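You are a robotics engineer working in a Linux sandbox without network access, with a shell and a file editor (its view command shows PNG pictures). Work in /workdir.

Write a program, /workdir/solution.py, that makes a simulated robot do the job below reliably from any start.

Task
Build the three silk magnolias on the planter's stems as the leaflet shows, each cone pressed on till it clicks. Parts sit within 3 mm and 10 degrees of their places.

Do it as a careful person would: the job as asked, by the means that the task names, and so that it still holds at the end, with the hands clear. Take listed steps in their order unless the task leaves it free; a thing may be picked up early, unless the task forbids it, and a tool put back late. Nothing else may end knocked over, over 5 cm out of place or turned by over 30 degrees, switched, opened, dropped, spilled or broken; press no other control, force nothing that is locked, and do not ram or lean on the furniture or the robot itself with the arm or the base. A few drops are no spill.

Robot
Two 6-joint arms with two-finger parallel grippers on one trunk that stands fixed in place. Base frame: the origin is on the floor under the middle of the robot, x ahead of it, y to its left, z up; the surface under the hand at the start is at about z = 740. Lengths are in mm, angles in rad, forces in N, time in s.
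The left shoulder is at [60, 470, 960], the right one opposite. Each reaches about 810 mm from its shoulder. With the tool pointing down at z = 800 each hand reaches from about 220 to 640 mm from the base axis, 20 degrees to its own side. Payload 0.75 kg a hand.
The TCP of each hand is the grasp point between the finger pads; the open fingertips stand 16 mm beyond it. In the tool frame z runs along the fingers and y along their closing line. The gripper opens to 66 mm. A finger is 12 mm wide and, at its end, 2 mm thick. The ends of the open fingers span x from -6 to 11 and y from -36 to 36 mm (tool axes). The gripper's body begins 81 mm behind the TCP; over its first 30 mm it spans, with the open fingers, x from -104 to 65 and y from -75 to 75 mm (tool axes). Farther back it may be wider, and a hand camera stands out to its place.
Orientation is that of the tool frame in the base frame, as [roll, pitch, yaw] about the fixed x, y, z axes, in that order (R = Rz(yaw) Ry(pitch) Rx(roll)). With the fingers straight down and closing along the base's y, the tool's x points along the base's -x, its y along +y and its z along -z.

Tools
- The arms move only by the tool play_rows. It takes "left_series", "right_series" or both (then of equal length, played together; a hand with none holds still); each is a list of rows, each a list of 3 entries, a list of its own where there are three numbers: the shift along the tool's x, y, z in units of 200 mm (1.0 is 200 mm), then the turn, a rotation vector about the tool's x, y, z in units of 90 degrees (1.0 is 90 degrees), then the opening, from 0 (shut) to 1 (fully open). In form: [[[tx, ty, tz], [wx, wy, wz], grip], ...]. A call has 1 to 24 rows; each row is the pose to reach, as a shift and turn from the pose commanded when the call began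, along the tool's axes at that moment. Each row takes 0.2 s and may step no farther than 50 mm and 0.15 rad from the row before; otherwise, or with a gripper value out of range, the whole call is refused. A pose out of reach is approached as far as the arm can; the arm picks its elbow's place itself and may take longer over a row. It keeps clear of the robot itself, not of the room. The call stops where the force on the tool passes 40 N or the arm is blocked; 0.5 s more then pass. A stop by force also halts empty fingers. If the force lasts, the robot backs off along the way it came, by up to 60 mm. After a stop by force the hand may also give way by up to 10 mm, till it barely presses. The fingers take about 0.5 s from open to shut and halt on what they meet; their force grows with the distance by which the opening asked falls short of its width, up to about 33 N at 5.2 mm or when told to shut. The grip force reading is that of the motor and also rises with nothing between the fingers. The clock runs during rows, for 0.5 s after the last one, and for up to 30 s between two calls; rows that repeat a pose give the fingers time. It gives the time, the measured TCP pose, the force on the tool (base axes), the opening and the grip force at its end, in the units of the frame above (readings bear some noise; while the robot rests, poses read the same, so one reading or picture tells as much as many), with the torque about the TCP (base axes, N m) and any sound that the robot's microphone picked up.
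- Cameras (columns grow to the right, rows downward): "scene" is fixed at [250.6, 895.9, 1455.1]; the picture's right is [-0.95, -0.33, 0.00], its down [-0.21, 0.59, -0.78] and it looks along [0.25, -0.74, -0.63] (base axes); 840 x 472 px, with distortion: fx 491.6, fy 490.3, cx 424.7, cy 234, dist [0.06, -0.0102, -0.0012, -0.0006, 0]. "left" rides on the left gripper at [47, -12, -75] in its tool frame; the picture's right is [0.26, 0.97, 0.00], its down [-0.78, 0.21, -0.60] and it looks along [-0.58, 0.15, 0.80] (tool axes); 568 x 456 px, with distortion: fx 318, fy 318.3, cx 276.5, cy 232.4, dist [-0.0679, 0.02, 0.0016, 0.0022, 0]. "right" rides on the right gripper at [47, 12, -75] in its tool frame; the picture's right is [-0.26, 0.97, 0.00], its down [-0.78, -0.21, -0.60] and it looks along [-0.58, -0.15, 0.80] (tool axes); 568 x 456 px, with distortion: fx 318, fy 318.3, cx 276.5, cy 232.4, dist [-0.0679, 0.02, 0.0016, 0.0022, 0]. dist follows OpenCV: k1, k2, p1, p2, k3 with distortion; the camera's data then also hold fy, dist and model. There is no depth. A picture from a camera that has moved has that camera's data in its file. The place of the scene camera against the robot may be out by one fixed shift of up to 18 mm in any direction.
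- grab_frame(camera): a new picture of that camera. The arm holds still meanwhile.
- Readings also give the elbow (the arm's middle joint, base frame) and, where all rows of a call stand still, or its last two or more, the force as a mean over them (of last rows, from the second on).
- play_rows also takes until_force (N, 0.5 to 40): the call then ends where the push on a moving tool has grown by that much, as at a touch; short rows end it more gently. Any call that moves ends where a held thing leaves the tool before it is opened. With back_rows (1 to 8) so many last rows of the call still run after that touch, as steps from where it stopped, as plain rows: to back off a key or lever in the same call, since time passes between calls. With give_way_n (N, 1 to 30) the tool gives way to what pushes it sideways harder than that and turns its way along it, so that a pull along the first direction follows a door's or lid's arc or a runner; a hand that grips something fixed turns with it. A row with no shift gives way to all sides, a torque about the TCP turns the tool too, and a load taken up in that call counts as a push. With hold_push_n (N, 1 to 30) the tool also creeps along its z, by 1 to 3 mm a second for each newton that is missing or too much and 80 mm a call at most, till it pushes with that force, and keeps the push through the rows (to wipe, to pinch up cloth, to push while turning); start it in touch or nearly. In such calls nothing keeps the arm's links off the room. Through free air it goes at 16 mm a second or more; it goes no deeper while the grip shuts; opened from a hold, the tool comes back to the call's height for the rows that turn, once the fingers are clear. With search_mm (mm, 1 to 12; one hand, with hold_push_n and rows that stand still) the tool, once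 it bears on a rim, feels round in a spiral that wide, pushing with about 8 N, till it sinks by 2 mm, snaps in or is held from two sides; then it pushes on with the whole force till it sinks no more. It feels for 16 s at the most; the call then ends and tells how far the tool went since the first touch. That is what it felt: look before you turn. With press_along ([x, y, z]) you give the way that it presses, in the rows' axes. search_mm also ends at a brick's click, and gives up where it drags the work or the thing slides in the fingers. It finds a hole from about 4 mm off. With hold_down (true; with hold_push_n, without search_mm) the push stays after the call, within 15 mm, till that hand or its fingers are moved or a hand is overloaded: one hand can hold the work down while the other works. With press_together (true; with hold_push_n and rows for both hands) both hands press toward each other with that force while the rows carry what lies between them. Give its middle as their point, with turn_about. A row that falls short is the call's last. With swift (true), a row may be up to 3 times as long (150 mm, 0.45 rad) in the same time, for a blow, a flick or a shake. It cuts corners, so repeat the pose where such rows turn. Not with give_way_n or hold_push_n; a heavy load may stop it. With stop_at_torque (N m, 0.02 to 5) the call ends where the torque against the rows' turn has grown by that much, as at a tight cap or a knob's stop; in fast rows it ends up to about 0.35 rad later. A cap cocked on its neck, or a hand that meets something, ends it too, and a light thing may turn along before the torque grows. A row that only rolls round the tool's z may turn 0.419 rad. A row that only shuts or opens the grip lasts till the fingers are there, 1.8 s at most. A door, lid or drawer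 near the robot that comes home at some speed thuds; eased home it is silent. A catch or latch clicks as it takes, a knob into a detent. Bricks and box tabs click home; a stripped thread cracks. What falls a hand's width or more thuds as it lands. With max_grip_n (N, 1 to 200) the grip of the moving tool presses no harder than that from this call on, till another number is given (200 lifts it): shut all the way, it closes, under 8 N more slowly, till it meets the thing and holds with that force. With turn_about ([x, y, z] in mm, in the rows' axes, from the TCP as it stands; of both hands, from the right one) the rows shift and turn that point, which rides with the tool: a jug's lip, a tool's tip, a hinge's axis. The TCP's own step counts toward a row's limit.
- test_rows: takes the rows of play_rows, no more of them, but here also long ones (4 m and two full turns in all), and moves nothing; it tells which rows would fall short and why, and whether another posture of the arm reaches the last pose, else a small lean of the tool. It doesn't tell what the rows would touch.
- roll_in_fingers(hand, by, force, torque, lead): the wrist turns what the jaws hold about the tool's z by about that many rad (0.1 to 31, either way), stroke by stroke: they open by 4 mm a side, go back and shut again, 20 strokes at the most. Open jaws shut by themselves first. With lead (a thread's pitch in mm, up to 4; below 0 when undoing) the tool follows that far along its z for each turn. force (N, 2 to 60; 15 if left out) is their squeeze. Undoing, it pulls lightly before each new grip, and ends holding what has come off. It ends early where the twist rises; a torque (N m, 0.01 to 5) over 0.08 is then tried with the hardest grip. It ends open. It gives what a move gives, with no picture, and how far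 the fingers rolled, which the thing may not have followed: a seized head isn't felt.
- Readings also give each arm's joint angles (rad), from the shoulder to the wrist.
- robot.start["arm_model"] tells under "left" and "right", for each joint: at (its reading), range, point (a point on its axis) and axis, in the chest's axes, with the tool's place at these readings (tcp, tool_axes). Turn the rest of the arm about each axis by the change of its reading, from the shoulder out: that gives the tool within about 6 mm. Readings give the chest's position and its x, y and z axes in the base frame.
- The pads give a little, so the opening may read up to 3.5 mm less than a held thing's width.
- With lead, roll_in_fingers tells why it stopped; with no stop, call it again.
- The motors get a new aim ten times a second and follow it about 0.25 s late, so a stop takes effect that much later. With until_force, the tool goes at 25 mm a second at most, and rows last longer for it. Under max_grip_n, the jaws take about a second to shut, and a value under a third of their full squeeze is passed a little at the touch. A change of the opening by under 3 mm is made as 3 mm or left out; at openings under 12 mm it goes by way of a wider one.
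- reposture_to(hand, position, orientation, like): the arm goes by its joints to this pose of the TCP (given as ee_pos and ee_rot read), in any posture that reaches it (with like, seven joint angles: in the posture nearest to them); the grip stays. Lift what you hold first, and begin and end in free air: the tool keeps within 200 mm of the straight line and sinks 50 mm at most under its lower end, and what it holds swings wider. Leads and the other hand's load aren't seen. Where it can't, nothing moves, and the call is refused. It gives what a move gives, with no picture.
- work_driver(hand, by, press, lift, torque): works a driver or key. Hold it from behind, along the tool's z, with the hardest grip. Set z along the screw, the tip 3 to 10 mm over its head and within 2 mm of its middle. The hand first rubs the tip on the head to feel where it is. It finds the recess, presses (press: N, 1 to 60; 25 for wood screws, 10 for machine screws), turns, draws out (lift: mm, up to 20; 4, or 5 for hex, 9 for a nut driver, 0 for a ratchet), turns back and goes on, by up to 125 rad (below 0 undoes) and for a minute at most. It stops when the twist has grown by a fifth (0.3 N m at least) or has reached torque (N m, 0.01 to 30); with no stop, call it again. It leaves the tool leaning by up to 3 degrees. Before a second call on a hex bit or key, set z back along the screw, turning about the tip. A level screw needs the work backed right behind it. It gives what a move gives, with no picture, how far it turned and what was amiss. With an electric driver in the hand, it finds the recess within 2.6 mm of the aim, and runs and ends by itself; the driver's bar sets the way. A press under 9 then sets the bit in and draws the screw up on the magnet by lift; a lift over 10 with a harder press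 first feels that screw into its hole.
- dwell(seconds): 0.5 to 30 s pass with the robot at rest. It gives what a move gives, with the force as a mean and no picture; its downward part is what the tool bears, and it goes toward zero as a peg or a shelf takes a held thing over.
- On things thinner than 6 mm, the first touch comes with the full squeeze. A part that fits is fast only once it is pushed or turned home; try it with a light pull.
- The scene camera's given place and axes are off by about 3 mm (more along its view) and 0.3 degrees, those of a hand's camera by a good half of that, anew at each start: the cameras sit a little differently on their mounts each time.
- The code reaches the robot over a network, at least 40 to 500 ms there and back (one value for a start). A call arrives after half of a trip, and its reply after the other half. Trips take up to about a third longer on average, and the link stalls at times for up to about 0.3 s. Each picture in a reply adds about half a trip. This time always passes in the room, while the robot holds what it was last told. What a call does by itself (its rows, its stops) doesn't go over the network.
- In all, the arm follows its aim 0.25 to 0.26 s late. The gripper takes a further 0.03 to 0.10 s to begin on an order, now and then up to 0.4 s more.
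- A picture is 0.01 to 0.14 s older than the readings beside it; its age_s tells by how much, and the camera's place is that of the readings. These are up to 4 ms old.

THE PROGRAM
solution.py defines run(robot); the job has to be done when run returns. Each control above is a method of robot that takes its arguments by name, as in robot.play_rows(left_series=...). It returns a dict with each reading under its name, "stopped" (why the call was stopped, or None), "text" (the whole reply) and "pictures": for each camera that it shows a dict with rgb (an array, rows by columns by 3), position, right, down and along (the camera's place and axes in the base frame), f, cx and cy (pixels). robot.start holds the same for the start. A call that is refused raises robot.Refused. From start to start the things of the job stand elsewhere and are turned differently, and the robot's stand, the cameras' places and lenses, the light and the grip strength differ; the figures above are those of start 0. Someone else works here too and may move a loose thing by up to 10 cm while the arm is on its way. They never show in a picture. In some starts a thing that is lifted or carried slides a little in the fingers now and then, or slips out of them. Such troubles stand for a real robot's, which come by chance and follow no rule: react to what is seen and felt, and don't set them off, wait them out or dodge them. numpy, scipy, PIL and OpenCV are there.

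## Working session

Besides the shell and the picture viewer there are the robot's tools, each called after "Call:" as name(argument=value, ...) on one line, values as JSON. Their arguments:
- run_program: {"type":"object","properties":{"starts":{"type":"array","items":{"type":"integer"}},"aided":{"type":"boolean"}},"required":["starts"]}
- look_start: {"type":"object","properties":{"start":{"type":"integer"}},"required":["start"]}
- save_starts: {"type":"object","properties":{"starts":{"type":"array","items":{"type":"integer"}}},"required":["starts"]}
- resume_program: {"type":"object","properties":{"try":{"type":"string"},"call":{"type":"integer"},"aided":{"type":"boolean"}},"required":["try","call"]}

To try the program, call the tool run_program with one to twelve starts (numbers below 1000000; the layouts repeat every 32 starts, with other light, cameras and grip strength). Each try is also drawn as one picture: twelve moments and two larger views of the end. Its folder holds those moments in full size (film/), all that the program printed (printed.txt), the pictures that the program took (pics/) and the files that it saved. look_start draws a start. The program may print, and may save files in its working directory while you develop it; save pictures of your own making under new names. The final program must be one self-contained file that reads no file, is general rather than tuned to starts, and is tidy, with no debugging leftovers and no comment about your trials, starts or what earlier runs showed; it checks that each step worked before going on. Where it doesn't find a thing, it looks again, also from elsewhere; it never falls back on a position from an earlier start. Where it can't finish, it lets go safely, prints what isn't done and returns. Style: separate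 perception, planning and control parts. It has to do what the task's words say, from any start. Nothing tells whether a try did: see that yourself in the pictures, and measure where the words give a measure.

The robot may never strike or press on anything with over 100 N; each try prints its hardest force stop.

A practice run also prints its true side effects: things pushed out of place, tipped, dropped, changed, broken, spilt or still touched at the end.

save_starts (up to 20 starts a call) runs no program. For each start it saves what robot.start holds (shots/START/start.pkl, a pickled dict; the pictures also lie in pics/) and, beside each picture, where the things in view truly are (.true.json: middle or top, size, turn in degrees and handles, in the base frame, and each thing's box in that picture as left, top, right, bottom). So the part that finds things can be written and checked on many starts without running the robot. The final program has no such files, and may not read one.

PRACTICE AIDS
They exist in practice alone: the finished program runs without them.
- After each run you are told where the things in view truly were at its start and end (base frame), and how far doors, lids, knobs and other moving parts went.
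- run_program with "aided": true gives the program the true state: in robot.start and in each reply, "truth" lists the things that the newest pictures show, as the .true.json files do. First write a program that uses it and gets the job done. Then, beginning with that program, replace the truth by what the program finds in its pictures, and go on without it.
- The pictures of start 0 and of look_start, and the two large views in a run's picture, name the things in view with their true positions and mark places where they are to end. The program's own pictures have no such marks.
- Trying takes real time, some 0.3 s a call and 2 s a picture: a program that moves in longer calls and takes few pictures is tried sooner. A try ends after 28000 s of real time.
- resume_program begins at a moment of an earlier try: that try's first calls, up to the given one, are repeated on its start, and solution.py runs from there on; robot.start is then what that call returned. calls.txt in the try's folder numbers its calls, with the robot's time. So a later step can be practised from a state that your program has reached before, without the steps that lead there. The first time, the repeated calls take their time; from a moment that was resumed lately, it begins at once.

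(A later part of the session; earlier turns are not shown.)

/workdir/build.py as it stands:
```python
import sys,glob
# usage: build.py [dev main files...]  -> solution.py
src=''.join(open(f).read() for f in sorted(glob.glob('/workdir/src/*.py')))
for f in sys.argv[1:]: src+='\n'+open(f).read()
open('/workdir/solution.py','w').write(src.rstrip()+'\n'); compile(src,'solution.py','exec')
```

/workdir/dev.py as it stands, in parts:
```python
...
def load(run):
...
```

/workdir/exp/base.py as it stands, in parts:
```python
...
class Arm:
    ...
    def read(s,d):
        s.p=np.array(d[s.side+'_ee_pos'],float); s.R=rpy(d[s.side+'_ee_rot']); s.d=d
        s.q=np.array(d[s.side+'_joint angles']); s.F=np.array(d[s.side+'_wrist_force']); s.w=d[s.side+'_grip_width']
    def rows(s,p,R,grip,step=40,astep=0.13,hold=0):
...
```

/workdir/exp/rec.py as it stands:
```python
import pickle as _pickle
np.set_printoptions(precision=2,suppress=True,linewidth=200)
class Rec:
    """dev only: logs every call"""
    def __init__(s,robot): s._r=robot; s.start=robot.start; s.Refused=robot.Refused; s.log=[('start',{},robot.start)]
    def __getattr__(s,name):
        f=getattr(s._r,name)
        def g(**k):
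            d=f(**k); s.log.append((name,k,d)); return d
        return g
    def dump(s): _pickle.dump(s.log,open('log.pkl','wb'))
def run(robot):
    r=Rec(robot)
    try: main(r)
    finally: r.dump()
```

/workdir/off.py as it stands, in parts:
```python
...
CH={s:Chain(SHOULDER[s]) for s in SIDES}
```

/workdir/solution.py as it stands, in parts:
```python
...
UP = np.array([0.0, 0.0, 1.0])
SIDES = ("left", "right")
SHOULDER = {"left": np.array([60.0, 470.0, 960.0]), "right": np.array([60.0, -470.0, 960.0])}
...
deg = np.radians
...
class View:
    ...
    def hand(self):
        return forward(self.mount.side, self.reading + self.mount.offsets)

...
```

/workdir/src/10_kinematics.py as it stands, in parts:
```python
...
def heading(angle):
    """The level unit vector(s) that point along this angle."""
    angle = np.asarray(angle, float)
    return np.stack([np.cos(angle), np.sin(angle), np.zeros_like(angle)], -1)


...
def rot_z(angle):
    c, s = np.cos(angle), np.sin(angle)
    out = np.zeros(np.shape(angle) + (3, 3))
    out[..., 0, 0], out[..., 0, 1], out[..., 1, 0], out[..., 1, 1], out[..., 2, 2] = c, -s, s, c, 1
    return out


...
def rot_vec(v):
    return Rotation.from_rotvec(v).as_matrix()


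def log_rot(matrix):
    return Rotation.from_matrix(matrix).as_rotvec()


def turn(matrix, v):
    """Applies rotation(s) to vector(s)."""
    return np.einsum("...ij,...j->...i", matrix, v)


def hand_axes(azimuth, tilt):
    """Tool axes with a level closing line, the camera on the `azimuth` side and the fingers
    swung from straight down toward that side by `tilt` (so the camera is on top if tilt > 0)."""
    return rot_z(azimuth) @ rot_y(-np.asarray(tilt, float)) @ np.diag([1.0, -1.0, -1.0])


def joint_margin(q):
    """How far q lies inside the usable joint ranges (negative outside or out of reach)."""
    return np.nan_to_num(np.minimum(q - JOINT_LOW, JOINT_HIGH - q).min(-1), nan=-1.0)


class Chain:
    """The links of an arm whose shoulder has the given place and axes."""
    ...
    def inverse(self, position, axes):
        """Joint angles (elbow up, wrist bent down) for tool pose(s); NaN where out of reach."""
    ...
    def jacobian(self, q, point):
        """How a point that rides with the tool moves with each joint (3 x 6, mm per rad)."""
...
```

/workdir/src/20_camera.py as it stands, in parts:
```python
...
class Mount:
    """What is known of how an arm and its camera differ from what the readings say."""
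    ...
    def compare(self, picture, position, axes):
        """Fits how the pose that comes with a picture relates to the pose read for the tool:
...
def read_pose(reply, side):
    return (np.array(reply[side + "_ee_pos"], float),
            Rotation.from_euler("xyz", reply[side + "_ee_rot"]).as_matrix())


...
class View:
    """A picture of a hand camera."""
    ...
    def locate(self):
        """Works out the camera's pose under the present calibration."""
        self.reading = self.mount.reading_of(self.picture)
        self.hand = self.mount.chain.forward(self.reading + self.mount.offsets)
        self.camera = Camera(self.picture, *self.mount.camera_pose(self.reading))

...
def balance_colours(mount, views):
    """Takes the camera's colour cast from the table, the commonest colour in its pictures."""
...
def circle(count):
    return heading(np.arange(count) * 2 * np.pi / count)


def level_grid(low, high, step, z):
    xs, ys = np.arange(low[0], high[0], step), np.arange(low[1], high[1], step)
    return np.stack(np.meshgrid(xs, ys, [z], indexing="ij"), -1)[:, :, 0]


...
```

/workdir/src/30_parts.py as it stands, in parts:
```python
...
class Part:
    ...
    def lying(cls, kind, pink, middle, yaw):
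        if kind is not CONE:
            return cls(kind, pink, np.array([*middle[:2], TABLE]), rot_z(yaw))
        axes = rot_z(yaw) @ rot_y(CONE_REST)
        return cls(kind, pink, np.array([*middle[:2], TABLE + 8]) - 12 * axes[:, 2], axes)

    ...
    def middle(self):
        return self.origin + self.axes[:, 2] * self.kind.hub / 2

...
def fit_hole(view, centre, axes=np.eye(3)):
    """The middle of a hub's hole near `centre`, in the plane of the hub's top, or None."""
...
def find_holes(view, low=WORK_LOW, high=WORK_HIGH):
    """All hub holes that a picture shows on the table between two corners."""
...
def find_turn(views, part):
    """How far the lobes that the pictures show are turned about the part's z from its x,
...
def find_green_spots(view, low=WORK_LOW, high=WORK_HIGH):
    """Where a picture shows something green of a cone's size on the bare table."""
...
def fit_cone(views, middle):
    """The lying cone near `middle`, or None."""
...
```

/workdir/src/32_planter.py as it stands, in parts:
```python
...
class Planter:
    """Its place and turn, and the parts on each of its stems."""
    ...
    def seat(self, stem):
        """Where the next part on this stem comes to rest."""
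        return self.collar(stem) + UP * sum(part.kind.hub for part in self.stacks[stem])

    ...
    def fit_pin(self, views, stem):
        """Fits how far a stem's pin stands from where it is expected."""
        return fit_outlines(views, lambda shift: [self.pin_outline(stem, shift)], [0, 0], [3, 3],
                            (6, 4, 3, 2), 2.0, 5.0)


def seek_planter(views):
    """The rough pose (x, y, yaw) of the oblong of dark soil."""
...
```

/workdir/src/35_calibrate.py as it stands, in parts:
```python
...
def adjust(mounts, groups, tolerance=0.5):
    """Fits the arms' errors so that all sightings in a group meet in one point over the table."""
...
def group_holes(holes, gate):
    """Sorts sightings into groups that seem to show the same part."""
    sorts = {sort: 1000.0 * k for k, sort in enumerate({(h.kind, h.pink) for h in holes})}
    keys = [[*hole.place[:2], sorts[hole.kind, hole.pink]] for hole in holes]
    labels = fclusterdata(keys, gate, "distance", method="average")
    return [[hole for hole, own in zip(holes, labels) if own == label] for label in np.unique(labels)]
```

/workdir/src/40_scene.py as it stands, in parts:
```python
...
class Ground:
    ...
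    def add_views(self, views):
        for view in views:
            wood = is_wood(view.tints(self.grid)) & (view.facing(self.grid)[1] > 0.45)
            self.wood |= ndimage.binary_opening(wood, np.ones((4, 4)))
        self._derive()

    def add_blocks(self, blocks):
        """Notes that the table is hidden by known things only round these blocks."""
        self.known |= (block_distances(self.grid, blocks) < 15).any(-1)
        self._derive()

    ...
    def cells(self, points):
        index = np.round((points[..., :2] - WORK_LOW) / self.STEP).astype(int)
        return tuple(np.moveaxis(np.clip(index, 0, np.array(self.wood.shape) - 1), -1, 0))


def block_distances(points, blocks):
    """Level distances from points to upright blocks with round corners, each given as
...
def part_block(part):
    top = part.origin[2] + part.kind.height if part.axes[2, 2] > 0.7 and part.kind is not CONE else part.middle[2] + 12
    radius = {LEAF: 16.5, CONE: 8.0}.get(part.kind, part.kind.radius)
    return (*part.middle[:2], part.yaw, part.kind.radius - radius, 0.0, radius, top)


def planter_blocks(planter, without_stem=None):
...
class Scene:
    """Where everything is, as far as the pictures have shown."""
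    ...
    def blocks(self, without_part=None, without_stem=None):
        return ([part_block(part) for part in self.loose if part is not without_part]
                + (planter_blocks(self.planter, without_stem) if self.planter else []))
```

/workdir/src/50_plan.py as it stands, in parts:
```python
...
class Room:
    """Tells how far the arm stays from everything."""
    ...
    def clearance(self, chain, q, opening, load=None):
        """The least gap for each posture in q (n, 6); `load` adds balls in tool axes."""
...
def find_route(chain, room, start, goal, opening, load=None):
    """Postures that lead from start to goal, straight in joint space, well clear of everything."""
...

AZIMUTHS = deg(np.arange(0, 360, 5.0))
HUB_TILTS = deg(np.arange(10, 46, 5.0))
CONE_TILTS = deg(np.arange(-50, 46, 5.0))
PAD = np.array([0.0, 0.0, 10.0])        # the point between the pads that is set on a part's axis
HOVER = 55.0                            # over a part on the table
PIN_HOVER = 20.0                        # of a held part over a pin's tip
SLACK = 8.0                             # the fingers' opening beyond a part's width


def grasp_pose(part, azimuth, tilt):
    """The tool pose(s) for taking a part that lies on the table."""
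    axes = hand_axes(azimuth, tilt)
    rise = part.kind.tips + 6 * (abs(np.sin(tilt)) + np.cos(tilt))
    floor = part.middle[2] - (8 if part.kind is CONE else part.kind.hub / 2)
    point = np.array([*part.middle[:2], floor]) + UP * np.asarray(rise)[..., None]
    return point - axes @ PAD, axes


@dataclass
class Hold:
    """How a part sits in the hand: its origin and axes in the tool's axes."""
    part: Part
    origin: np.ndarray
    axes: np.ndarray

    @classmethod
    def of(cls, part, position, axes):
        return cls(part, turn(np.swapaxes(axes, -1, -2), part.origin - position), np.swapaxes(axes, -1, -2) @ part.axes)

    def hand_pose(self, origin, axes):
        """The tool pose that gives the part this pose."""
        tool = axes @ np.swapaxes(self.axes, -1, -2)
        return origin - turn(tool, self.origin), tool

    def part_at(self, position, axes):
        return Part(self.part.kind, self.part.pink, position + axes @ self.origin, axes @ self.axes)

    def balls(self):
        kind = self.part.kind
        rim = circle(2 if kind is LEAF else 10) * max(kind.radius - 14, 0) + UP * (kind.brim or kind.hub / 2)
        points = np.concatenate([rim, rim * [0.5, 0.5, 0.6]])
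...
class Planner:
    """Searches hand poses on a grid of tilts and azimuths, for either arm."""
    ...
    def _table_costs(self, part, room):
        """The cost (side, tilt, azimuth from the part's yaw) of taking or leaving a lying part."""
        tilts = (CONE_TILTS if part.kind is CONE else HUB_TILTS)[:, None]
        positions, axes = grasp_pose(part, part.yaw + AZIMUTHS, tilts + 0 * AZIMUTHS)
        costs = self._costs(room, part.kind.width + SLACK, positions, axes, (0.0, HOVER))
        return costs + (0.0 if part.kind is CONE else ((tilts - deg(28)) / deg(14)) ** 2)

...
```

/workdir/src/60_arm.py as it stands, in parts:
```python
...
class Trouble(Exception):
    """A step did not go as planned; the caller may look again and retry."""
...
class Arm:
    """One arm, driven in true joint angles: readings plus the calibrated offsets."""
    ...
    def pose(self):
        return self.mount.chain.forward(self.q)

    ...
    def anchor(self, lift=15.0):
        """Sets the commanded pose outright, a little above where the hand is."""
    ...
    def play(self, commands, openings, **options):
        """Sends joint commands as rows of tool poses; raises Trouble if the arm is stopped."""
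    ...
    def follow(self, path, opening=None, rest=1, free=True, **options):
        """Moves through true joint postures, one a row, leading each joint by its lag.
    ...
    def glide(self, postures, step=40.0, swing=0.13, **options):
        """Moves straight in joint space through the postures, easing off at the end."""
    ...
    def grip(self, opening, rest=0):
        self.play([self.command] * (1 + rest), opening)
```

```bash
cd /workdir && cat > t.py <<'E'
exec(open('off.py').read())
import warnings; warnings.simplefilter('ignore')
SC=pickle.load(open('scenes.pkl','rb'))
HUB_TILTS=CONE_TILTS=deg(np.arange(-55,46,5.))
ims=[]
for s in (2,6,11,13,21,28,19):
    S=SC[s]; P=Planner(S,CH); S.planter.stacks={k:[] for k in STEMS}
    hidden=[p for p in S.loose if p.middle[0]>500 and np.isfinite(P._table_costs(p,Room(S,p))).sum()<10]
    pl=S.planter; S.planter=None; Q=[]
    for p in hidden:
        c=np.isfinite(P._table_costs(p,Room(Scene.__new__(Scene).__class__() if 0 else type('X',(),dict(blocks=lambda *a:[],ground=S.ground))())))
        i,t,a=np.nonzero(c); pos,ax=grasp_pose(p,p.yaw+AZIMUTHS[a],HUB_TILTS[t])
        Q.append([(SIDES[k],np.array([CH[SIDES[k]].inverse(pos[i==k]+UP*r,ax[i==k]) for r in (0,55)])) for k in (0,1) if (i==k).any()])
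    res=[]
    for dx in range(-120,61,15):
      for dy in range(-150,151,15):
        for da in (-30,-15,0,15,30):
            q=Planter(pl.pose+[dx,dy,deg(da)]); B=planter_blocks(q)
            R=Room(type('X',(),dict(blocks=lambda *a:B,ground=S.ground))())
            nb=0
            for p in S.loose:
                b=part_block(p); pts=np.array([p.middle+k*b[3]*heading(b[2]) for k in (-1,0,1)])
                nb+=min((block_distances(pts,planter_blocks(Planter(pl.pose+f*np.array([dx,dy,deg(da)])))[:1])[:,0]-b[5]).min() for f in (.3,.6,1))<6
            if nb>2: continue
            ok=[sum((np.minimum(R.clearance(CH[sd],qq[0],24),R.clearance(CH[sd],qq[1],24))>2).sum() for sd,qq in Qp) for Qp in Q]
            res.append((nb,np.hypot(dx,dy)+abs(da)*1.5,dx,dy,da,ok))
    print(s,pl.pose,[(p.kind.name[:4],p.middle[:2].round()) for p in hidden])
    for k in range(len(hidden)):
        for nb in (0,1,2): print('   ',k,nb,[r[2:5] for r in sorted(res,key=lambda r:r[1]) if r[0]==nb and r[5][k]>=3][:4])
    S.planter=pl
E
time python3 t.py
```

```text
2 [519.   -52.    -1.64] [('cone', array([628., -35.]))]
    0 0 []
    0 1 [(-30, 45, -15), (-60, -45, -15), (-15, 90, -15), (-30, 135, 0)]
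    0 2 [(-60, -45, 0), (-60, 45, 0), (-45, 60, 0), (-45, 30, -15)]
6 [523.   117.     1.59] [('cone', array([619.,  52.]))]
    0 0 [(0, 150, 30), (-15, 150, 30)]
    0 1 [(-45, -15, 15), (-45, -30, 30), (-60, 0, 30), (-60, -15, 30)]
    0 2 [(-60, 30, 15), (-30, -60, 15), (-60, -30, 30), (-30, -60, 30)]
11 [531.    17.    -1.59] [('cone', array([627., -34.]))]
    0 0 [(-30, 30, -15), (-45, -15, -15), (-30, 45, -15)]
    0 1 [(-60, 0, 0), (-15, 0, -30), (-60, 15, 0), (-15, 15, -30)]
    0 2 [(-60, 30, 0), (-45, 15, -15), (-75, 0, 0), (-60, 45, 0)]
13 [550.   125.    -1.62] [('cone', array([669., 119.])), ('cone', array([665., 193.]))]
    0 0 [(-30, -30, 15), (-45, 15, 15), (0, -30, 30), (-45, 30, 15)]
    0 1 [(-45, 15, 0), (-45, 30, 0), (-60, 0, 0), (-60, -15, 0)]
    0 2 [(-75, 0, 0), (-75, -15, 0), (-75, 15, 0), (-75, -30, 0)]
    1 0 [(-15, 0, 0), (0, -15, 0), (-15, -15, 0), (-15, 15, 0)]
    1 1 [(-45, 0, 0), (-45, -15, 0), (-45, 15, 0), (-30, 0, -15)]
    1 2 [(-75, 0, 0), (-75, -15, 0), (-75, 15, 0), (-75, -30, 0)]
21 [536.    74.    -1.62] [('leaf', array([645.,  43.])), ('cone', array([ 713., -190.]))]
    0 0 [(-60, 45, 0), (-60, 60, 0), (-45, -30, 30), (-75, -30, 15)]
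    0 1 [(-45, -45, 15), (-60, 30, -15), (-60, -75, 0), (-75, 0, -15)]
    0 2 [(-75, 30, 0), (-75, 45, 0), (-90, 15, 0), (-90, 30, 0)]
    1 0 [(0, 0, 0), (-15, 0, 0), (0, -15, 0), (0, 15, 0)]
    1 1 [(0, -30, 0), (-15, -30, 0), (15, -30, 0), (-30, -30, 0)]
    1 2 [(45, -30, 0), (45, -45, 0), (45, 45, 0), (30, -30, 15)]
28 [511.    70.    -1.59] [('stam', array([615., 102.])), ('cone', array([628., -29.]))]
    0 0 [(-15, 0, 0), (-15, -15, 0), (-15, 15, 0), (0, 0, 15)]
    0 1 [(-30, 30, 0), (0, 0, 30), (0, 30, 15), (-45, 30, 0)]
    0 2 [(-15, 45, 0), (-30, 45, 0), (-15, 60, 0), (-45, 45, 0)]
    1 0 [(-15, 0, -15), (-15, -15, -15), (-15, 15, -15), (-45, 0, 0)]
    1 1 [(-45, 30, 0), (0, 60, 0), (15, 0, -30), (15, 60, 0)]
    1 2 [(-15, 45, 0), (-30, 45, 0), (-15, 60, 0), (-45, 45, 0)]
19 [443.    90.     1.24] [('leaf', array([609.,  23.]))]
    0 0 [(0, 0, 0), (-15, 0, 0), (0, -15, 0), (0, 15, 0)]
    0 1 [(-30, 60, 0), (0, -45, 15), (-15, -45, 15), (-45, 60, 0)]
    0 2 [(-75, 60, 0), (-75, 75, 0), (-60, 90, 0), (-90, 75, 0)]
real	1m41.351s
user	1m41.317s
sys	0m0.160s
```

```bash
cd /workdir; python3 - <<'E'
s=open('src/50_plan.py').read()
i=s.index('AZIMUTHS = ')
s=s[:i]+'''AZIMUTHS = deg(np.arange(0, 360, 5.0))
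TILTS = deg(np.arange(-50, 46, 5.0))
PAD = np.array([0.0, 0.0, 10.0])        # the point between the pads that is set on a part's axis
HOVER = 55.0                            # of the hand over a part on the table
PIN_HOVER = 18.0                        # of a held part over a pin's tip
SLACK = 8.0                             # the fingers' opening beyond a part's width


def grasp_pose(part, azimuth, tilt):
    """The tool pose(s) for taking a part, with the hand's azimuth counted from the part's yaw."""
    axes = hand_axes(part.yaw + azimuth, tilt)
    rise = part.kind.tips + 6 * (abs(np.sin(tilt)) + np.cos(tilt))
    floor = part.middle[2] - (8 if part.kind is CONE else part.kind.hub / 2)
    point = np.array([*part.middle[:2], floor]) + UP * np.asarray(rise)[..., None]
    return point - axes @ PAD, axes


def opening_for(kind, azimuth):
    return kind.width + SLACK + (10 * abs(np.sin(azimuth)) if kind is CONE else 0)


@dataclass
class Hold:
    """How a part sits in the hand: its origin and axes in the tool's axes."""
    part: Part
    origin: np.ndarray
    axes: np.ndarray

    @classmethod
    def of(cls, part, position, axes):
        inward = np.swapaxes(axes, -1, -2)
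        return cls(part, turn(inward, part.origin - position), inward @ part.axes)

    def hand_pose(self, origin, axes):
        """The tool pose that gives the part this pose."""
        tool = axes @ np.swapaxes(self.axes, -1, -2)
        return origin - turn(tool, self.origin), tool

    def part_at(self, position, axes):
        return Part(self.part.kind, self.part.pink, position + axes @ self.origin, axes @ self.axes)

    def balls(self):
        kind = self.part.kind
        rim = circle(2 if kind is LEAF else 10) * max(kind.radius - 14, 0) + UP * (kind.brim or kind.hub / 2)
        points = np.concatenate([rim, rim * [0.5, 0.5, 0.6]])
        return np.c_[self.origin + points @ self.axes.T, np.full(len(points), 16.0)]


@dataclass
class Move:
    """One arm takes a part and brings it to a stem, or to a spot on the table."""
    side: str
    azimuth: float          # of the hand as it takes the part, counted from the part's yaw
    tilt: float
    goal: Part              # the part as it is to end
    stem: int = None
    cost: float = 0.0


def stem_axes(kind, azimuth):
    """A part's axes on a stem, for a hand of this azimuth that took it along its yaw."""
    return rot_z(azimuth + np.pi) if kind is CONE else rot_z(azimuth)


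def cheapest(costs):
    return np.unravel_index(np.argmin(costs), costs.shape)


class Planner:
    """Searches hand poses on a grid of arms, tilts and azimuths."""

    RELAY_COST = 4.0

    def __init__(self, scene, chains):
        self.scene, self.chains = scene, chains

    def pose_costs(self, room, opening, positions, axes, rises):
        """The cost (side, ...) of hand poses that must be good at each of the rises."""
        costs = np.full((len(SIDES),) + positions.shape[:-1], np.inf)
        for side, out in zip(SIDES, costs):
            chain = self.chains[side]
            q = np.array([chain.inverse(positions + UP * rise, axes) for rise in rises])
            margin = joint_margin(q).min(0)
            usable = (margin > 0) & (np.ptp(q, axis=0).max(-1) < 1.0)
            if usable.any():
                gap = np.min([room.clearance(chain, level[usable], opening) for level in q], axis=0)
                out[usable] = np.where(gap > 0, 4 * np.exp(-np.maximum(gap, 0) / 5) + 0.4 * abs(q[0][usable][:, 3])
                                       + 1.5 * np.exp(-margin[usable] / 0.08), np.inf)
        return costs

    def table_costs(self, part, room):
        """The cost (side, tilt, azimuth from the part's yaw) of taking or leaving a lying part."""
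        positions, axes = grasp_pose(part, *np.meshgrid(AZIMUTHS, TILTS))
        costs = self.pose_costs(room, opening_for(part.kind, 1.0), positions, axes, (0.0, HOVER))
        return costs + (TILTS[:, None] / deg(40)) ** 4

    def stem_costs(self, part, stem):
        """The cost (side, tilt on the table, azimuth from the planter's yaw) of threading a part.

        The camera is to be on top there, looking down the part's hole."""
        planter = self.scene.planter
        azimuths, tilts = np.meshgrid(AZIMUTHS, TILTS)
        hold = Hold.of(part, *grasp_pose(part, 0 * azimuths, tilts))
        positions, axes = hold.hand_pose(planter.seat(stem), stem_axes(part.kind, planter.pose[2] + azimuths))
        lift = planter.tip(stem)[2] - planter.seat(stem)[2] + PIN_HOVER
        costs = self.pose_costs(Room(self.scene, part, stem), opening_for(part.kind, 0.0), positions, axes, (0.0, lift))
        if part.kind is CONE:
            return costs + np.where(tilts < deg(-32), ((tilts + deg(46)) / deg(8)) ** 2, np.inf)
        return costs + np.where(tilts > deg(12), ((tilts - deg(28)) / deg(14)) ** 2, np.inf)

    def _last_leg(self, kind, stem_costs):
        """The cost (side, tilt, azimuth from the part's yaw) of going on to the stem from each grasp,
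        and the index of the hand's azimuth at the stem."""
        count = len(AZIMUTHS)
        shifts = np.arange(count)[:, None] + np.arange(0, count, count // (kind.lobes or count))
        options = stem_costs[..., shifts % count]
        if kind is CONE:
            options[:, :, 1:] = np.inf
        return options.min(-1), (shifts % count)[np.arange(count), options.argmin(-1)]

    def direct(self, part, stem):
        """The move that brings a part to a stem in one go, or None."""
        onward, arrival = self._last_leg(part.kind, self.stem_costs(part, stem))
        costs = self.table_costs(part, Room(self.scene, part)) + onward
        best = side, tilt, azimuth = cheapest(costs)
        if np.isinf(costs[best]):
            return None
        planter = self.scene.planter
        axes = stem_axes(part.kind, planter.pose[2] + AZIMUTHS[arrival[best]] - AZIMUTHS[azimuth])
        goal = Part(part.kind, part.pink, planter.seat(stem), axes)
        return Move(SIDES[side], AZIMUTHS[azimuth], TILTS[tilt], goal, stem, costs[best])

    def free_spots(self, part, shunned=()):
        """Places on the bare table, and for each the yaws at which the part has room to lie there."""
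        ground, kind = self.scene.ground, part.kind
        spots = level_grid((290, -340), (640, 470), 15.0, TABLE).reshape(-1, 3)
        radius = 16.5 if kind is LEAF else kind.radius
        discs = spots[:, None, None] + heading(AZIMUTHS[::3, None]) * np.linspace(-1, 1, 5)[:, None] * (kind.radius - radius)
        gaps = block_distances(discs, [*self.scene.blocks(part), *shunned]).min(-1)
        inland = ndimage.distance_transform_edt(ground.level)[ground.cells(discs)] * ground.STEP
        gaps = np.minimum(gaps, inland - 10).min(-1).repeat(3, axis=1) - radius
        usable = gaps.max(1) > 10
        return spots[usable], gaps[usable]

    def relay(self, part, stem=None, shunned=()):
        """The move that lays a part where it is out of the way and, if a stem is given,
        from where it can be brought to that stem; or None."""
        room, count = Room(self.scene, part), len(AZIMUTHS)
        taking = self.table_costs(part, room)
        if part.kind is CONE:
            taking += 6 * np.sin(AZIMUTHS) ** 2 + 6 * np.sin(2 * AZIMUTHS) ** 2
        onward = np.zeros_like(taking) if stem is None else self._last_leg(part.kind, self.stem_costs(part, stem))[0]
        spots, gaps = self.free_spots(part, shunned)
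        if np.isinf(taking.min()) or np.isinf(onward.min()) or not len(spots):
            return None

        def strain(costs):
            reach = np.array([np.linalg.norm((spots - SHOULDER[side])[:, :2], axis=1) for side in SIDES])
            return (costs.min((1, 2))[:, None] + (np.maximum(reach - 560, 0) / 80) ** 2).min(0)

        guess = (strain(taking) + strain(onward) + 4 * np.exp(-gaps.max(1) / 25)
                 + np.linalg.norm(spots - part.middle, axis=1) / 500)
        turned = (np.arange(count)[:, None] + np.arange(count)) % count
        best = None
        for attempt in range(40):
            k = np.argmin(guess)
            if np.isinf(guess[k]) or (best and attempt >= 8):
                break
            guess[np.linalg.norm(spots - spots[k], axis=1) < 25] = np.inf
            there = self.table_costs(Part.lying(part.kind, part.pink, spots[k], 0.0), room)[..., turned]
            first, second = there + taking[:, :, None], there + onward[:, :, None]
            costs = (first.min((0, 1, 3)) + second.min((0, 1, 3)) + self.RELAY_COST
                     + np.where(gaps[k] > 10, 4 * np.exp(-gaps[k] / 15), np.inf))
            yaw = np.argmin(costs)
            if costs[yaw] < (best.cost if best else np.inf):
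                side, tilt, azimuth = cheapest(first[:, :, yaw])
                goal = Part.lying(part.kind, part.pink, spots[k], AZIMUTHS[yaw])
                best = Move(SIDES[side], AZIMUTHS[azimuth], TILTS[tilt], goal, None, costs[yaw])
        return best

    def move_for(self, part, stem):
        """The next move on a part's way to a stem, or None."""
        direct = self.direct(part, stem)
        if direct and direct.cost < 7:
            return direct
        moves = [move for move in (direct, self.relay(part, stem)) if move]
        return min(moves, key=lambda move: move.cost + (move.stem is None), default=None)
'''
open('src/50_plan.py','w').write(s)
E
cat > t.py <<'E'
exec(open('off.py').read())
import warnings,itertools; warnings.simplefilter('ignore')
SC=pickle.load(open('scenes.pkl','rb'))
def fits(p,st): return p.kind not in (WIDE,NARROW) or p.pink==(st==0)
def routeok(S,p,m):
    ch=CH[m.side]; pos,ax=grasp_pose(p,m.azimuth,m.tilt); h=Hold.of(p,pos,ax); a=ch.inverse(pos+HOVER*UP,ax)
    pos2,ax2=h.hand_pose(m.goal.origin,m.goal.axes); lift=HOVER if m.stem is None else S.planter.tip(m.stem)[2]-m.goal.origin[2]+PIN_HOVER
    b=ch.inverse(pos2+lift*UP,ax2); assert joint_margin(b)>0
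    return find_route(ch,Room(S,p),a,b,p.kind.width,h.balls()) is not None
for s in map(int,sys.argv[1:]):
    S=SC[s]; P=Planner(S,CH); o=[]; t=time.time()
    for kind in LAYERS:
        todo=[-1,1,0]
        while todo:
            parts=[p for p in S.loose if p.kind is kind]
            D={(p,st):(P.direct(p,st) if fits(p,st) else None) for p in parts for st in todo}
            cost=lambda p,st: 1e3 if not fits(p,st) else min(D[p,st].cost,12) if D[p,st] else 12
            perm=min(itertools.permutations(parts,len(todo)),key=lambda ps:sum(cost(p,st) for p,st in zip(ps,todo)))
            p,st=perm[0],todo.pop(0); tag=kind.name[0]
            for k in range(3):
                m=P.move_for(p,st)
                if m is None: tag+='FAIL'; break
                if not routeok(S,p,m): tag+='NOROUTE'
                tag+='%s%d'%(m.side[0].upper(),round(np.degrees(m.tilt)))
                if m.stem is not None: tag+='(%.0f)'%m.cost; break
                p.origin,p.axes=m.goal.origin,m.goal.axes; tag+='>'
            S.loose.remove(p); S.planter.stacks[st].append(Part(kind,p.pink,S.planter.seat(st),rot_z(S.planter.pose[2]))); o.append(tag)
    print(s,' '.join(o),'%.0fs'%(time.time()-t),flush=True)
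E
export OMP_NUM_THREADS=1; (python3 t.py $(seq 0 15) > o1.txt 2>&1 &  python3 t.py $(seq 16 31) > o2.txt 2>&1; wait); cat o1.txt o2.txt
```

```text
Traceback (most recent call last):
  File "/workdir/t.py", line 18, in <module>
    perm=min(itertools.permutations(parts,len(todo)),key=lambda ps:sum(cost(p,st) for p,st in zip(ps,todo)))
ValueError: min() iterable argument is empty
Traceback (most recent call last):
  File "/workdir/t.py", line 18, in <module>
    perm=min(itertools.permutations(parts,len(todo)),key=lambda ps:sum(cost(p,st) for p,st in zip(ps,todo)))
ValueError: min() iterable argument is empty
```

```bash
cd /workdir && cat >> off.py <<'E'
def scenes():
    SC=pickle.load(open('/workdir/scenes.pkl','rb')); K={k.name:k for k in LAYERS}
    for S in SC:
        S.planter.stacks={k:[] for k in STEMS}
        for p in S.loose: p.kind=K[p.kind.name]
    return SC
E
sed -i "s/^SC=pickle.load.*/SC=scenes()/" t.py; cp t.py plan_all.py
export OMP_NUM_THREADS=1; (python3 t.py $(seq 0 15) > o1.txt 2>&1 &  python3 t.py $(seq 16 31) > o2.txt 2>&1; wait); cat o1.txt o2.txt
```

```text
0 lFAIL lL25(1) lR-30>L30(1) wFAIL wL25(0) wL30(1) nFAIL nL30(1) nR0>L30(1) sFAIL sL25(1) sL30(1) cR-40(3) cR0>L-40(3) cL0>L-40(3) 23s
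1 lL25(1) lR25(1) lR40(8) wL25(0) wL35(2) wL30(1) nR-30>L25(0) nR25(0) nR40(3) sL25(1) sR25(1) sL30(1) cR20>L-40(3) cL-40(3) cR-40(2) 21s
2 lL35(5) lR25(1) lR25(1) wL25(0) wFAIL wL40(3) nL30(1) nR25(1) nR25(0) sL25(1) sR25(1) sR25(1) cFAIL cR0>R-40(3) cL-25>L-40(2) 19s
3 lL45(8) lR25(1) lR40(3) wL45(7) wL-15>R35(2) wL0>R35(1) nR-20>L45(7) nR25(0) nR35(1) sFAIL sR25(1) sR35(1) cL-40(3) cR-45(4) cR-45(3) 18s
4 lL25(1) lR35(2) lL30(1) wL25(0) wL-5>R35(1) wL30(1) nL25(1) nR35(1) nR-10>L30(1) sL25(1) sR40(3) sL40(4) cL-40(3) cR-45(3) cR-35(4) 12s
5 lR25(1) lL40(4) lR-10>L25(1) wL25(0) wL40(4) wL25(0) nR25(0) nR5>L40(4) nR45(8) sR30(1) sL40(6) sL25(1) cR35>R-40(3) cL20>L-40(3) cR-35(5) 16s
6 lR30(1) lR-15>L25(1) lL30(2) wL30(1) wL25(0) wL25(1) nR30(1) nL25(1) nR-35>L25(0) sR35(2) sL25(1) sL25(1) cL-10>L-40(3) cFAIL cR-35(5) 14s
7 lL35(2) lR25(1) lR35(2) wL35(1) wL25(1) wL25(1) nL35(2) nR25(0) nR35(2) sL35(2) sR25(0) sL25(1) cR-10>L-40(3) cR30>R-40(3) cR-40(3) 14s
8 lL25(1) lR30(1) lR15>L30(1) wL25(0) wL0>R30(1) wL30(1) nL30(1) nR30(1) nR0>L30(1) sL30(1) sR30(1) sL30(1) cL-35(5) cR-40(3) cR-35(4) 13s
9 lL25(1) lR40(4) lR30(1) wL25(0) wL-5>R25(1) wL35(1) nR20>L25(1) nR25(0) nR30(1) sFAIL sR30(1) sR35(2) cR-20>L-40(3) cR-5>R-40(3) cR-40(3) 15s
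10 lL35(5) lR35(3) lR30(1) wL35(2) wL-15>R25(1) wR35(2) nR10>L35(2) nR25(0) nR30(1) sL35(2) sR25(1) sL35>R30(1) cL-40(3) cR-35(5) cR-40(3) 12s
11 lL25(1) lR25(1) lR35(5) wL25(0) wL-15>R25(1) wL30(1) nL25(1) nR25(0) nR35(2) sL25(1) sL-45>R25(1) sL35(2) cFAIL cR-40(3) cR-40(3) 11s
12 lL25(1) lR40(3) lR30(1) wL25(0) wL-15>R25(1) wL15>R30(1) nR0>L25(1) nR25(0) nR30(1) sL25(1) sR25(1) sR30(1) cL-5>R-40(3) cR0>R-40(3) cR-35(6) 23s
13 lL25(1) lR30(2) lR-30>L25(0) wL25(1) wL30(1) wL25(0) nL25(1) nR30(1) nR-10>L25(1) sL25(1) sL30(1) sL25(1) cFAIL cFAIL cL30>L-40(3) 18s
14 lR25(1) lL0>R45(8) lR25(1) wL25(0) wFAIL wL35(1) nR25(1) nR45(9) nR25(1) sL25(1) sFAIL sL35(1) cL-40(3) cL20>R-35(5) cL-40(3) 16s
15 lR-40>L25(1) lR25>L25(1) lL35(2) wL25(0) wL25(1) wL25(0) nL25(1) nL30(1) nR-5>L25(1) sL25(0) sL25(1) sL40(3) cL-40(3) cL25>L-40(3) cL-40(3) 14s
16 lR35(3) lR-20>L25(1) lL25(1) wL25(0) wL25(0) wL25(0) nR35(1) nL40(4) nR0>L25(1) sL25(0) sL25(1) sL25(1) cL25>L-40(3) cL0>L-40(3) cR-10>L-40(3) 18s
17 lR-20>L25(1) lR25(1) lFAIL wL25(1) wL35(1) wL25(1) nL25(1) nR25(0) nR10>L25(1) sL25(1) sR25(1) sL30(1) cL-40(3) cL-40>L-40(3) cFAIL 14s
18 lL25(1) lR25(1) lR-25>L30(1) wL25(1) wL40(3) wL30(1) nR-15>L25(1) nR25(0) nR5>L30(1) sL25(1) sR30(1) sL30(1) cL-35(5) cL-40(3) cL-40(3) 14s
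19 lR25(1) lL-40>L25(1) lL25(1) wL25(1) wL25(0) wL25(0) nR25(1) nR-15>L25(1) nR40(4) sR25(1) sL25(0) sL25(0) cL5>L-40(3) cL-40(4) cFAIL 12s
20 lL25(1) lR30(2) lR20>L25(1) wL25(1) wL35(2) wL25(1) nL25(1) nR25(0) nR35(3) sL25(0) sR25(1) sL25(1) cL-35(5) cFAIL cL40>L-40(3) 12s
21 lL25(1) lR25(0) lFAIL wL25(0) wL40(3) wL25(0) nL30(1) nR25(0) nR-5>L25(1) sL25(1) sR25(0) sL25(0) cL15>L-40(3) cR-40>R-40(3) cFAIL 13s
22 lL25(1) lR25(1) lR40(4) wL25(0) wL-20>R25(1) wR35(2) nR5>L25(1) nR25(0) nR35(1) sL25(1) sR25(0) sR35(1) cL-35(7) cR-35(4) cR-40(3) 14s
23 lL25(1) lR35(2) lR40(4) wL25(0) wL25>R30(1) wL40(3) nL25(1) nR30(1) nR40(3) sL25(1) sR30(1) sR40(3) cR-35(5) cR-40(3) cR-40(2) 14s
24 lR25(1) lL25(1) lR35(2) wL0>R25(1) wL25(0) wR35(4) nR25(0) nR10>L25(1) nR35(2) sR25(1) sL25(1) sR35(2) cR-40(3) cL0>L-40(3) cL-45(4) 13s
25 lR25(1) lL25(1) lR30(2) wL15>R25(1) wL25(0) wL25(1) nR25(1) nR30(1) nR30(1) sR35(2) sL25(1) sL30(1) cR10>R-40(3) cL-40(3) cR-35(5) 17s
26 lFAIL lR30>L25(1) lL-35>L25(1) wFAIL wL25(0) wL25(0) nFAIL nL25(1) nR-10>L25(1) sFAIL sL25(1) sL25(1) cL-5>R-40(3) cL-40(3) cR-30>L-40(3) 18s
27 lR25(1) lR35>L25(1) lL25(1) wL25(1) wL25(0) wL25(1) nR30(1) nL25(1) nR0>L25(1) sR35(1) sL25(1) sL35(3) cL-25>L-40(3) cL20>L-40(3) cL0>L-40(3) 22s
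28 lL25(1) lR25(1) lR-15>L25(1) wL25(0) wL35(2) wL25(0) nL35(2) nR25(0) nR40(4) sFAIL sR25(1) sL25(0) cFAIL cL35>L-40(3) cL0>R-40(3) 13s
29 lL25(1) lR25(1) lR30(2) wL25(0) wFAIL wR35(2) nL35(2) nR25(0) nR30(1) sL25(0) sR25(1) sR30(1) cL-35(6) cR-40(3) cL-40(5) 12s
30 lR25(1) lL25(1) lL40(3) wL-5>R25(1) wL25(0) wL40(3) nR25(0) nL30(2) nR40(3) sR25(1) sL25(0) sFAIL cR15>R-40(3) cL30>L-40(3) cR-40(3) 13s
31 lR25(1) lL25(1) lR5>L30(1) wL-10>R25(1) wL25(0) wL30(1) nR25(0) nR-5>L25(1) nR5>L30(1) sR25(1) sL30(1) sL35(2) cR40>R-40(3) cR0>L-40(3) cL-40(3) 19s
```

```bash
cd /workdir && cat >> src/60_arm.py <<'E'

    def look(self):
        picture = self.robot.grab_frame(camera=self.side)["pictures"][self.side]
        self.mount.compare(picture, *read_pose(self.reply, self.side))
        view = View(picture, self.mount, self.width)
        self.reading = view.reading
        return view

    def posture(self, position, axes):
        q = self.mount.chain.inverse(position, axes)
        if joint_margin(q) < -0.05:
            raise Trouble(f"out of the {self.side} arm's reach")
        return q

    def travel(self, room, goal, load=None, opening=None):
        """Goes to a posture by a route that is clear of everything."""
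        opening = self.opening if opening is None else opening
        route = find_route(self.mount.chain, room, self.q, goal, max(opening, self.width), load)
        if route is None:
            raise Trouble(f"no clear route for the {self.side} arm")
        if load is None:
            self.glide(route, step=60.0, swing=0.3, swift=True, opening=opening)
        else:
            self.glide(route, step=40.0, swing=0.2, swift=True)

    def slide(self, position, axes, step=12.0, **options):
        """Moves the hand along a straight line."""
        start, start_axes = self.pose
        count = int(np.linalg.norm(position - start) / step) + 1
        shares = np.r_[np.arange(1, count) / count, 1 - 0.3 / count, 1.0][:, None]
        twist = log_rot(axes @ start_axes.T)
        path = self.mount.chain.inverse(start + shares * (position - start), rot_vec(shares * twist) @ start_axes)
        if joint_margin(path).min() < -0.06 or abs(np.diff(path, axis=0, prepend=[self.q])).max() > 0.5:
            raise Trouble(f"out of the {self.side} arm's reach")
        self.follow(path, **options)

    def trim(self, point, target, across=0.4, height=1.2, tries=5):
        """Brings a point (in tool axes) onto a target by small steps; returns what is left.

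        The wrist joints do the level part, as they step finest; the shoulder sets the height."""
        for attempt in range(tries + 1):
            position, axes = self.pose
            miss = target - position - axes @ point
            if attempt == tries or (np.linalg.norm(miss[:2]) < across and abs(miss[2]) < height):
                return miss
            slopes = self.mount.chain.jacobian(self.q, position + axes @ point)
            step = np.zeros(6)
            step[3:5] = np.linalg.solve(slopes[:2, 3:5].T @ slopes[:2, 3:5] + 100 * np.eye(2), slopes[:2, 3:5].T @ miss[:2])
            if abs(miss[2] - slopes[2] @ step) > height:
                joints = [1, 3, 4]
                step[joints] = np.linalg.solve(slopes[:, joints].T @ slopes[:, joints] + 100 * np.eye(3), slopes[:, joints].T @ miss)
            self.follow([self.q + step * 0.9], free=False)
E
cat > exp/common.py <<'E'
SURVEY=((370,15,1020,-30,40),(560,55,1020,-45,40),(470,35,1020,-60,30),(540,15,1020,-75,30),(500,25,1050,-90,30),(530,35,1020,-135,0),(550,30,1050,165,-20),(510,20,1020,105,20),(590,45,1020,45,30))
def post(side,r,a,z,rel,t):
    s=1 if side=='right' else -1
    p=SHOULDER[side]+r*heading(deg(s*a)); p[2]=z
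    return Chain(SHOULDER[side]).inverse(p,hand_axes(deg(s*(a+rel)),deg(t)))
def park(A,S): A.travel(Room(S),post(A.side,300,5,1070,-120,-25),opening=66)
def setup(robot):
    arms={s:Arm(robot,s,Mount(s,robot.start)) for s in SIDES}; V=[]
    for s in SIDES:
        arms[s].anchor(); arms[s].glide([post(s,300,5,1070,-120,-25)],step=110,swing=0.35,swift=True)
    for s in SIDES:
        A=arms[s]
        for x in SURVEY: A.glide([post(s,*x)],step=70,swing=0.3,swift=True); V.append(A.look())
        A.glide([post(s,400,25,1080,-120,-25),post(s,300,5,1070,-120,-25)],step=110,swing=0.35,swift=True)
        balance_colours(A.mount,V[-9:])
    H=[h for v in V for h in find_holes(v)]
    for gate,tol in ((45,12),(35,6),(25,3),(12,1.5),(8,0.7),(6,0.4)):
        G=group_holes(H,gate); r=adjust([arms[s].mount for s in SIDES],G,tol)
        for v in V: v.locate()
    S=Scene()
    for g in G:
        if len(g)<2: continue
        p=Part.lying(g[0].kind,g[0].pink,np.mean([h.place for h in g],0),0)
        if p.kind.lobes: p.axes=rot_z(find_turn([h.view for h in g],p)[0])
        S.loose.append(p)
    sp=[(v,p) for v in V for p in find_green_spots(v)]; lab=fclusterdata([p for v,p in sp],8,'distance')
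    for l in np.unique(lab):
        g=[x for x,k in zip(sp,lab) if k==l]
        if len(g)>1:
            c=fit_cone([v for v,p in g],np.mean([p for v,p in g],0))
            if c: S.loose.append(c)
    S.planter=Planter(seek_planter(V)); S.planter.pose=S.planter.fit(V,(10,6,4,3,2)).values
    S.ground.add_views(V); S.ground.add_blocks(S.blocks())
    print('parts',len(S.loose),'resid',np.percentile(r,[50,90]))
    return arms,S,Planner(S,{s:arms[s].mount.chain for s in SIDES})
NOTE=[]
def note(robot,*a): NOTE.append((len(robot.log)-1,)+a); open('notes.txt','a').write(' '.join(map(str,NOTE[-1]))+'\n')
E
cat > exp/e9.py <<'E'
def pick(robot,A,S,p,m):
    pos,ax=grasp_pose(p,m.azimuth,m.tilt)
    A.travel(Room(S),A.posture(pos+HOVER*UP,ax),opening=50 if p.kind is not CONE else 40); v=A.look(); old=p.middle
    if p.kind is CONE:
        c=fit_cone([v],p.middle)
        if c: p.origin,p.axes=c.origin,c.axes
        else: note(robot,'cone not seen')
    else:
        c=fit_hole(v,p.origin+UP*p.kind.hub)
        if c is not None: p.origin=c-UP*p.kind.hub
        else: note(robot,'hole not seen')
    note(robot,'hover',p,m.side,np.degrees([m.azimuth,m.tilt]),p.middle-old)
    pos,ax=grasp_pose(p,m.azimuth,m.tilt)
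    A.slide(pos+UP*14,ax,opening=opening_for(p.kind,m.azimuth)); e0=A.pose[0]-pos-UP*14; A.look(); note(robot,'low',e0)
    A.slide(pos,ax,step=5); e1=A.pose[0]-pos; e2=A.trim(PAD,pos+ax@PAD,1.0,1.0,3); A.look(); note(robot,'at',e1,-e2)
    A.grip(0); w=A.width; h=Hold.of(p,*A.pose); A.look(); note(robot,'shut',w,A.pose[0]-pos); h=Hold.of(p,*A.pose)
    A.slide(pos+HOVER*UP,ax); S.loose.remove(p); v=A.look(); 
    if p.kind is not CONE:
        q=h.part_at(*v.hand); c=fit_hole(v,q.origin+q.axes[:,2]*p.kind.hub,q.axes)
        if c is not None:
            d=c-q.origin-q.axes[:,2]*p.kind.hub; h.origin=h.origin+d@v.hand[1]; note(robot,'lifted',A.width,d,np.degrees(find_turn([v],h.part_at(*v.hand))[0]) if p.kind.lobes else '')
        else: note(robot,'lifted, no hole',A.width)
    else: note(robot,'lifted',A.width)
    return h
def do(robot,arms,S,P,p,stem):
    for k in range(3):
        m=P.move_for(p,stem)
        if m is None: note(robot,'no plan',p); return
        A=arms[m.side]; O=arms[SIDES[1-SIDES.index(m.side)]]
        if O.pose[0][0]>380 or abs(O.pose[0][1])<400: park(O,S)
        if m.stem is None:
            h=pick(robot,A,S,p,m); pos,ax=h.hand_pose(m.goal.origin,m.goal.axes)
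            A.travel(Room(S),A.posture(pos+HOVER*UP,ax),h.balls()); A.slide(pos+UP*10,ax); A.slide(pos+UP*.5,ax,step=4); A.grip(opening_for(p.kind,m.azimuth)); q=h.part_at(*A.pose)
            A.slide(pos+HOVER*UP,ax); p=Part.lying(p.kind,p.pink,q.middle,q.yaw); S.loose.append(p); A.look(); note(robot,'laid',q.origin-m.goal.origin); continue
        pl=S.planter; h0=Hold.of(p,*grasp_pose(p,m.azimuth,m.tilt)); tip=pl.tip(stem)
        pos,ax=h0.hand_pose(tip+UP*PIN_HOVER,m.goal.axes)
        A.travel(Room(S),A.posture(pos,ax),opening=40); v=A.look(); F=pl.fit_pin([v],stem); note(robot,'pin',stem,F.values,F.share,F.tried); tip=tip+[*F.values,0]
        h=pick(robot,A,S,p,m); pos,ax=h.hand_pose(tip+UP*PIN_HOVER,m.goal.axes)
        A.travel(Room(S),A.posture(pos,ax),h.balls()); v=A.look()
        d=''
        if p.kind is not CONE:
            q=h.part_at(*v.hand); c=fit_hole(v,q.origin+q.axes[:,2]*p.kind.hub,q.axes); d=None if c is None else c-q.origin-q.axes[:,2]*p.kind.hub
        note(robot,'over pin',A.width,d)
        pos,ax=h.hand_pose(tip+UP*3,m.goal.axes); A.slide(pos,ax,step=5); e0=h.part_at(*A.pose).origin-tip; n=len(robot.log); e=A.trim(h.origin,tip+UP*3,0.3,1.2,6); A.look(); note(robot,'trimmed',e0,-e,len(robot.log)-n-1,h.part_at(*A.pose).origin-tip)
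        seat=np.r_[tip[:2],pl.seat(stem)[2]]
        for k in range(2):
            J=A.mount.chain.jacobian(A.q,h.part_at(*A.pose).origin); dq=np.zeros(6); dq[1]=-4/J[2,1]
            A.follow([A.q+dq/2,A.q+dq],free=False); note(robot,'sink',h.part_at(*A.pose).origin-tip,A.reply[A.side+'_wrist_force'])
        A.look()
        if p.kind is CONE:
            for k in range(8):
                J=A.mount.chain.jacobian(A.q,h.part_at(*A.pose).origin); dq=np.array([4,2.9,3,10,10,10])*1e-6*(J.T@[0,0,-4.])
                t=A.play([A.command+dq]*2,0); note(robot,'press',h.part_at(*A.pose).origin-seat,A.reply[A.side+'_wrist_force'],[l for l in t.split('\n') if 'sound' in l.lower() or 'click' in l.lower()])
                if 'click' in t: break
            A.look(); A.follow([A.q+[0,-.001,-.001,0,0,0]],free=False)
        else:
            if tip[2]-seat[2]>30:
                A.slide(*h.hand_pose(tip-UP*20,m.goal.axes),step=5); A.look(); note(robot,'threaded',h.part_at(*A.pose).origin-tip)
            A.slide(*h.hand_pose(seat+UP*1,m.goal.axes),step=6); A.look(); note(robot,'seated',h.part_at(*A.pose).origin-seat)
        A.grip(opening_for(p.kind,0)); A.look(); note(robot,'open')
        pos,ax=h.hand_pose(tip+UP*PIN_HOVER,m.goal.axes); A.slide(pos,ax); A.grip(50); v=A.look()
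        pl.stacks[stem].append(m.goal); note(robot,'done',np.degrees(find_turn([v],m.goal)[0]) if p.kind.lobes else ''); return
def main(robot):
    arms,S,P=setup(robot)
    stem=min((-1,1),key=lambda st:P.stem_costs([p for p in S.loose if p.kind is LEAF][0],st).min(axis=(1,2)).clip(0,9).sum())
    for kind in LAYERS:
        ps=[p for p in S.loose if p.kind is kind and not p.pink]
        p=min(ps,key=lambda p:(lambda m:m.cost if m else 20)(P.direct(p,stem)))
        try: do(robot,arms,S,P,p,stem)
        except Trouble as e:
            print('trouble',e); note(robot,'trouble',e); break
    _pickle.dump((NOTE,{s:arms[s].mount.errors for s in SIDES},S.planter.pose),open('note.pkl','wb'))
E
python3 build.py exp/rec.py exp/common.py exp/e9.py
```

```text
(no output)
```

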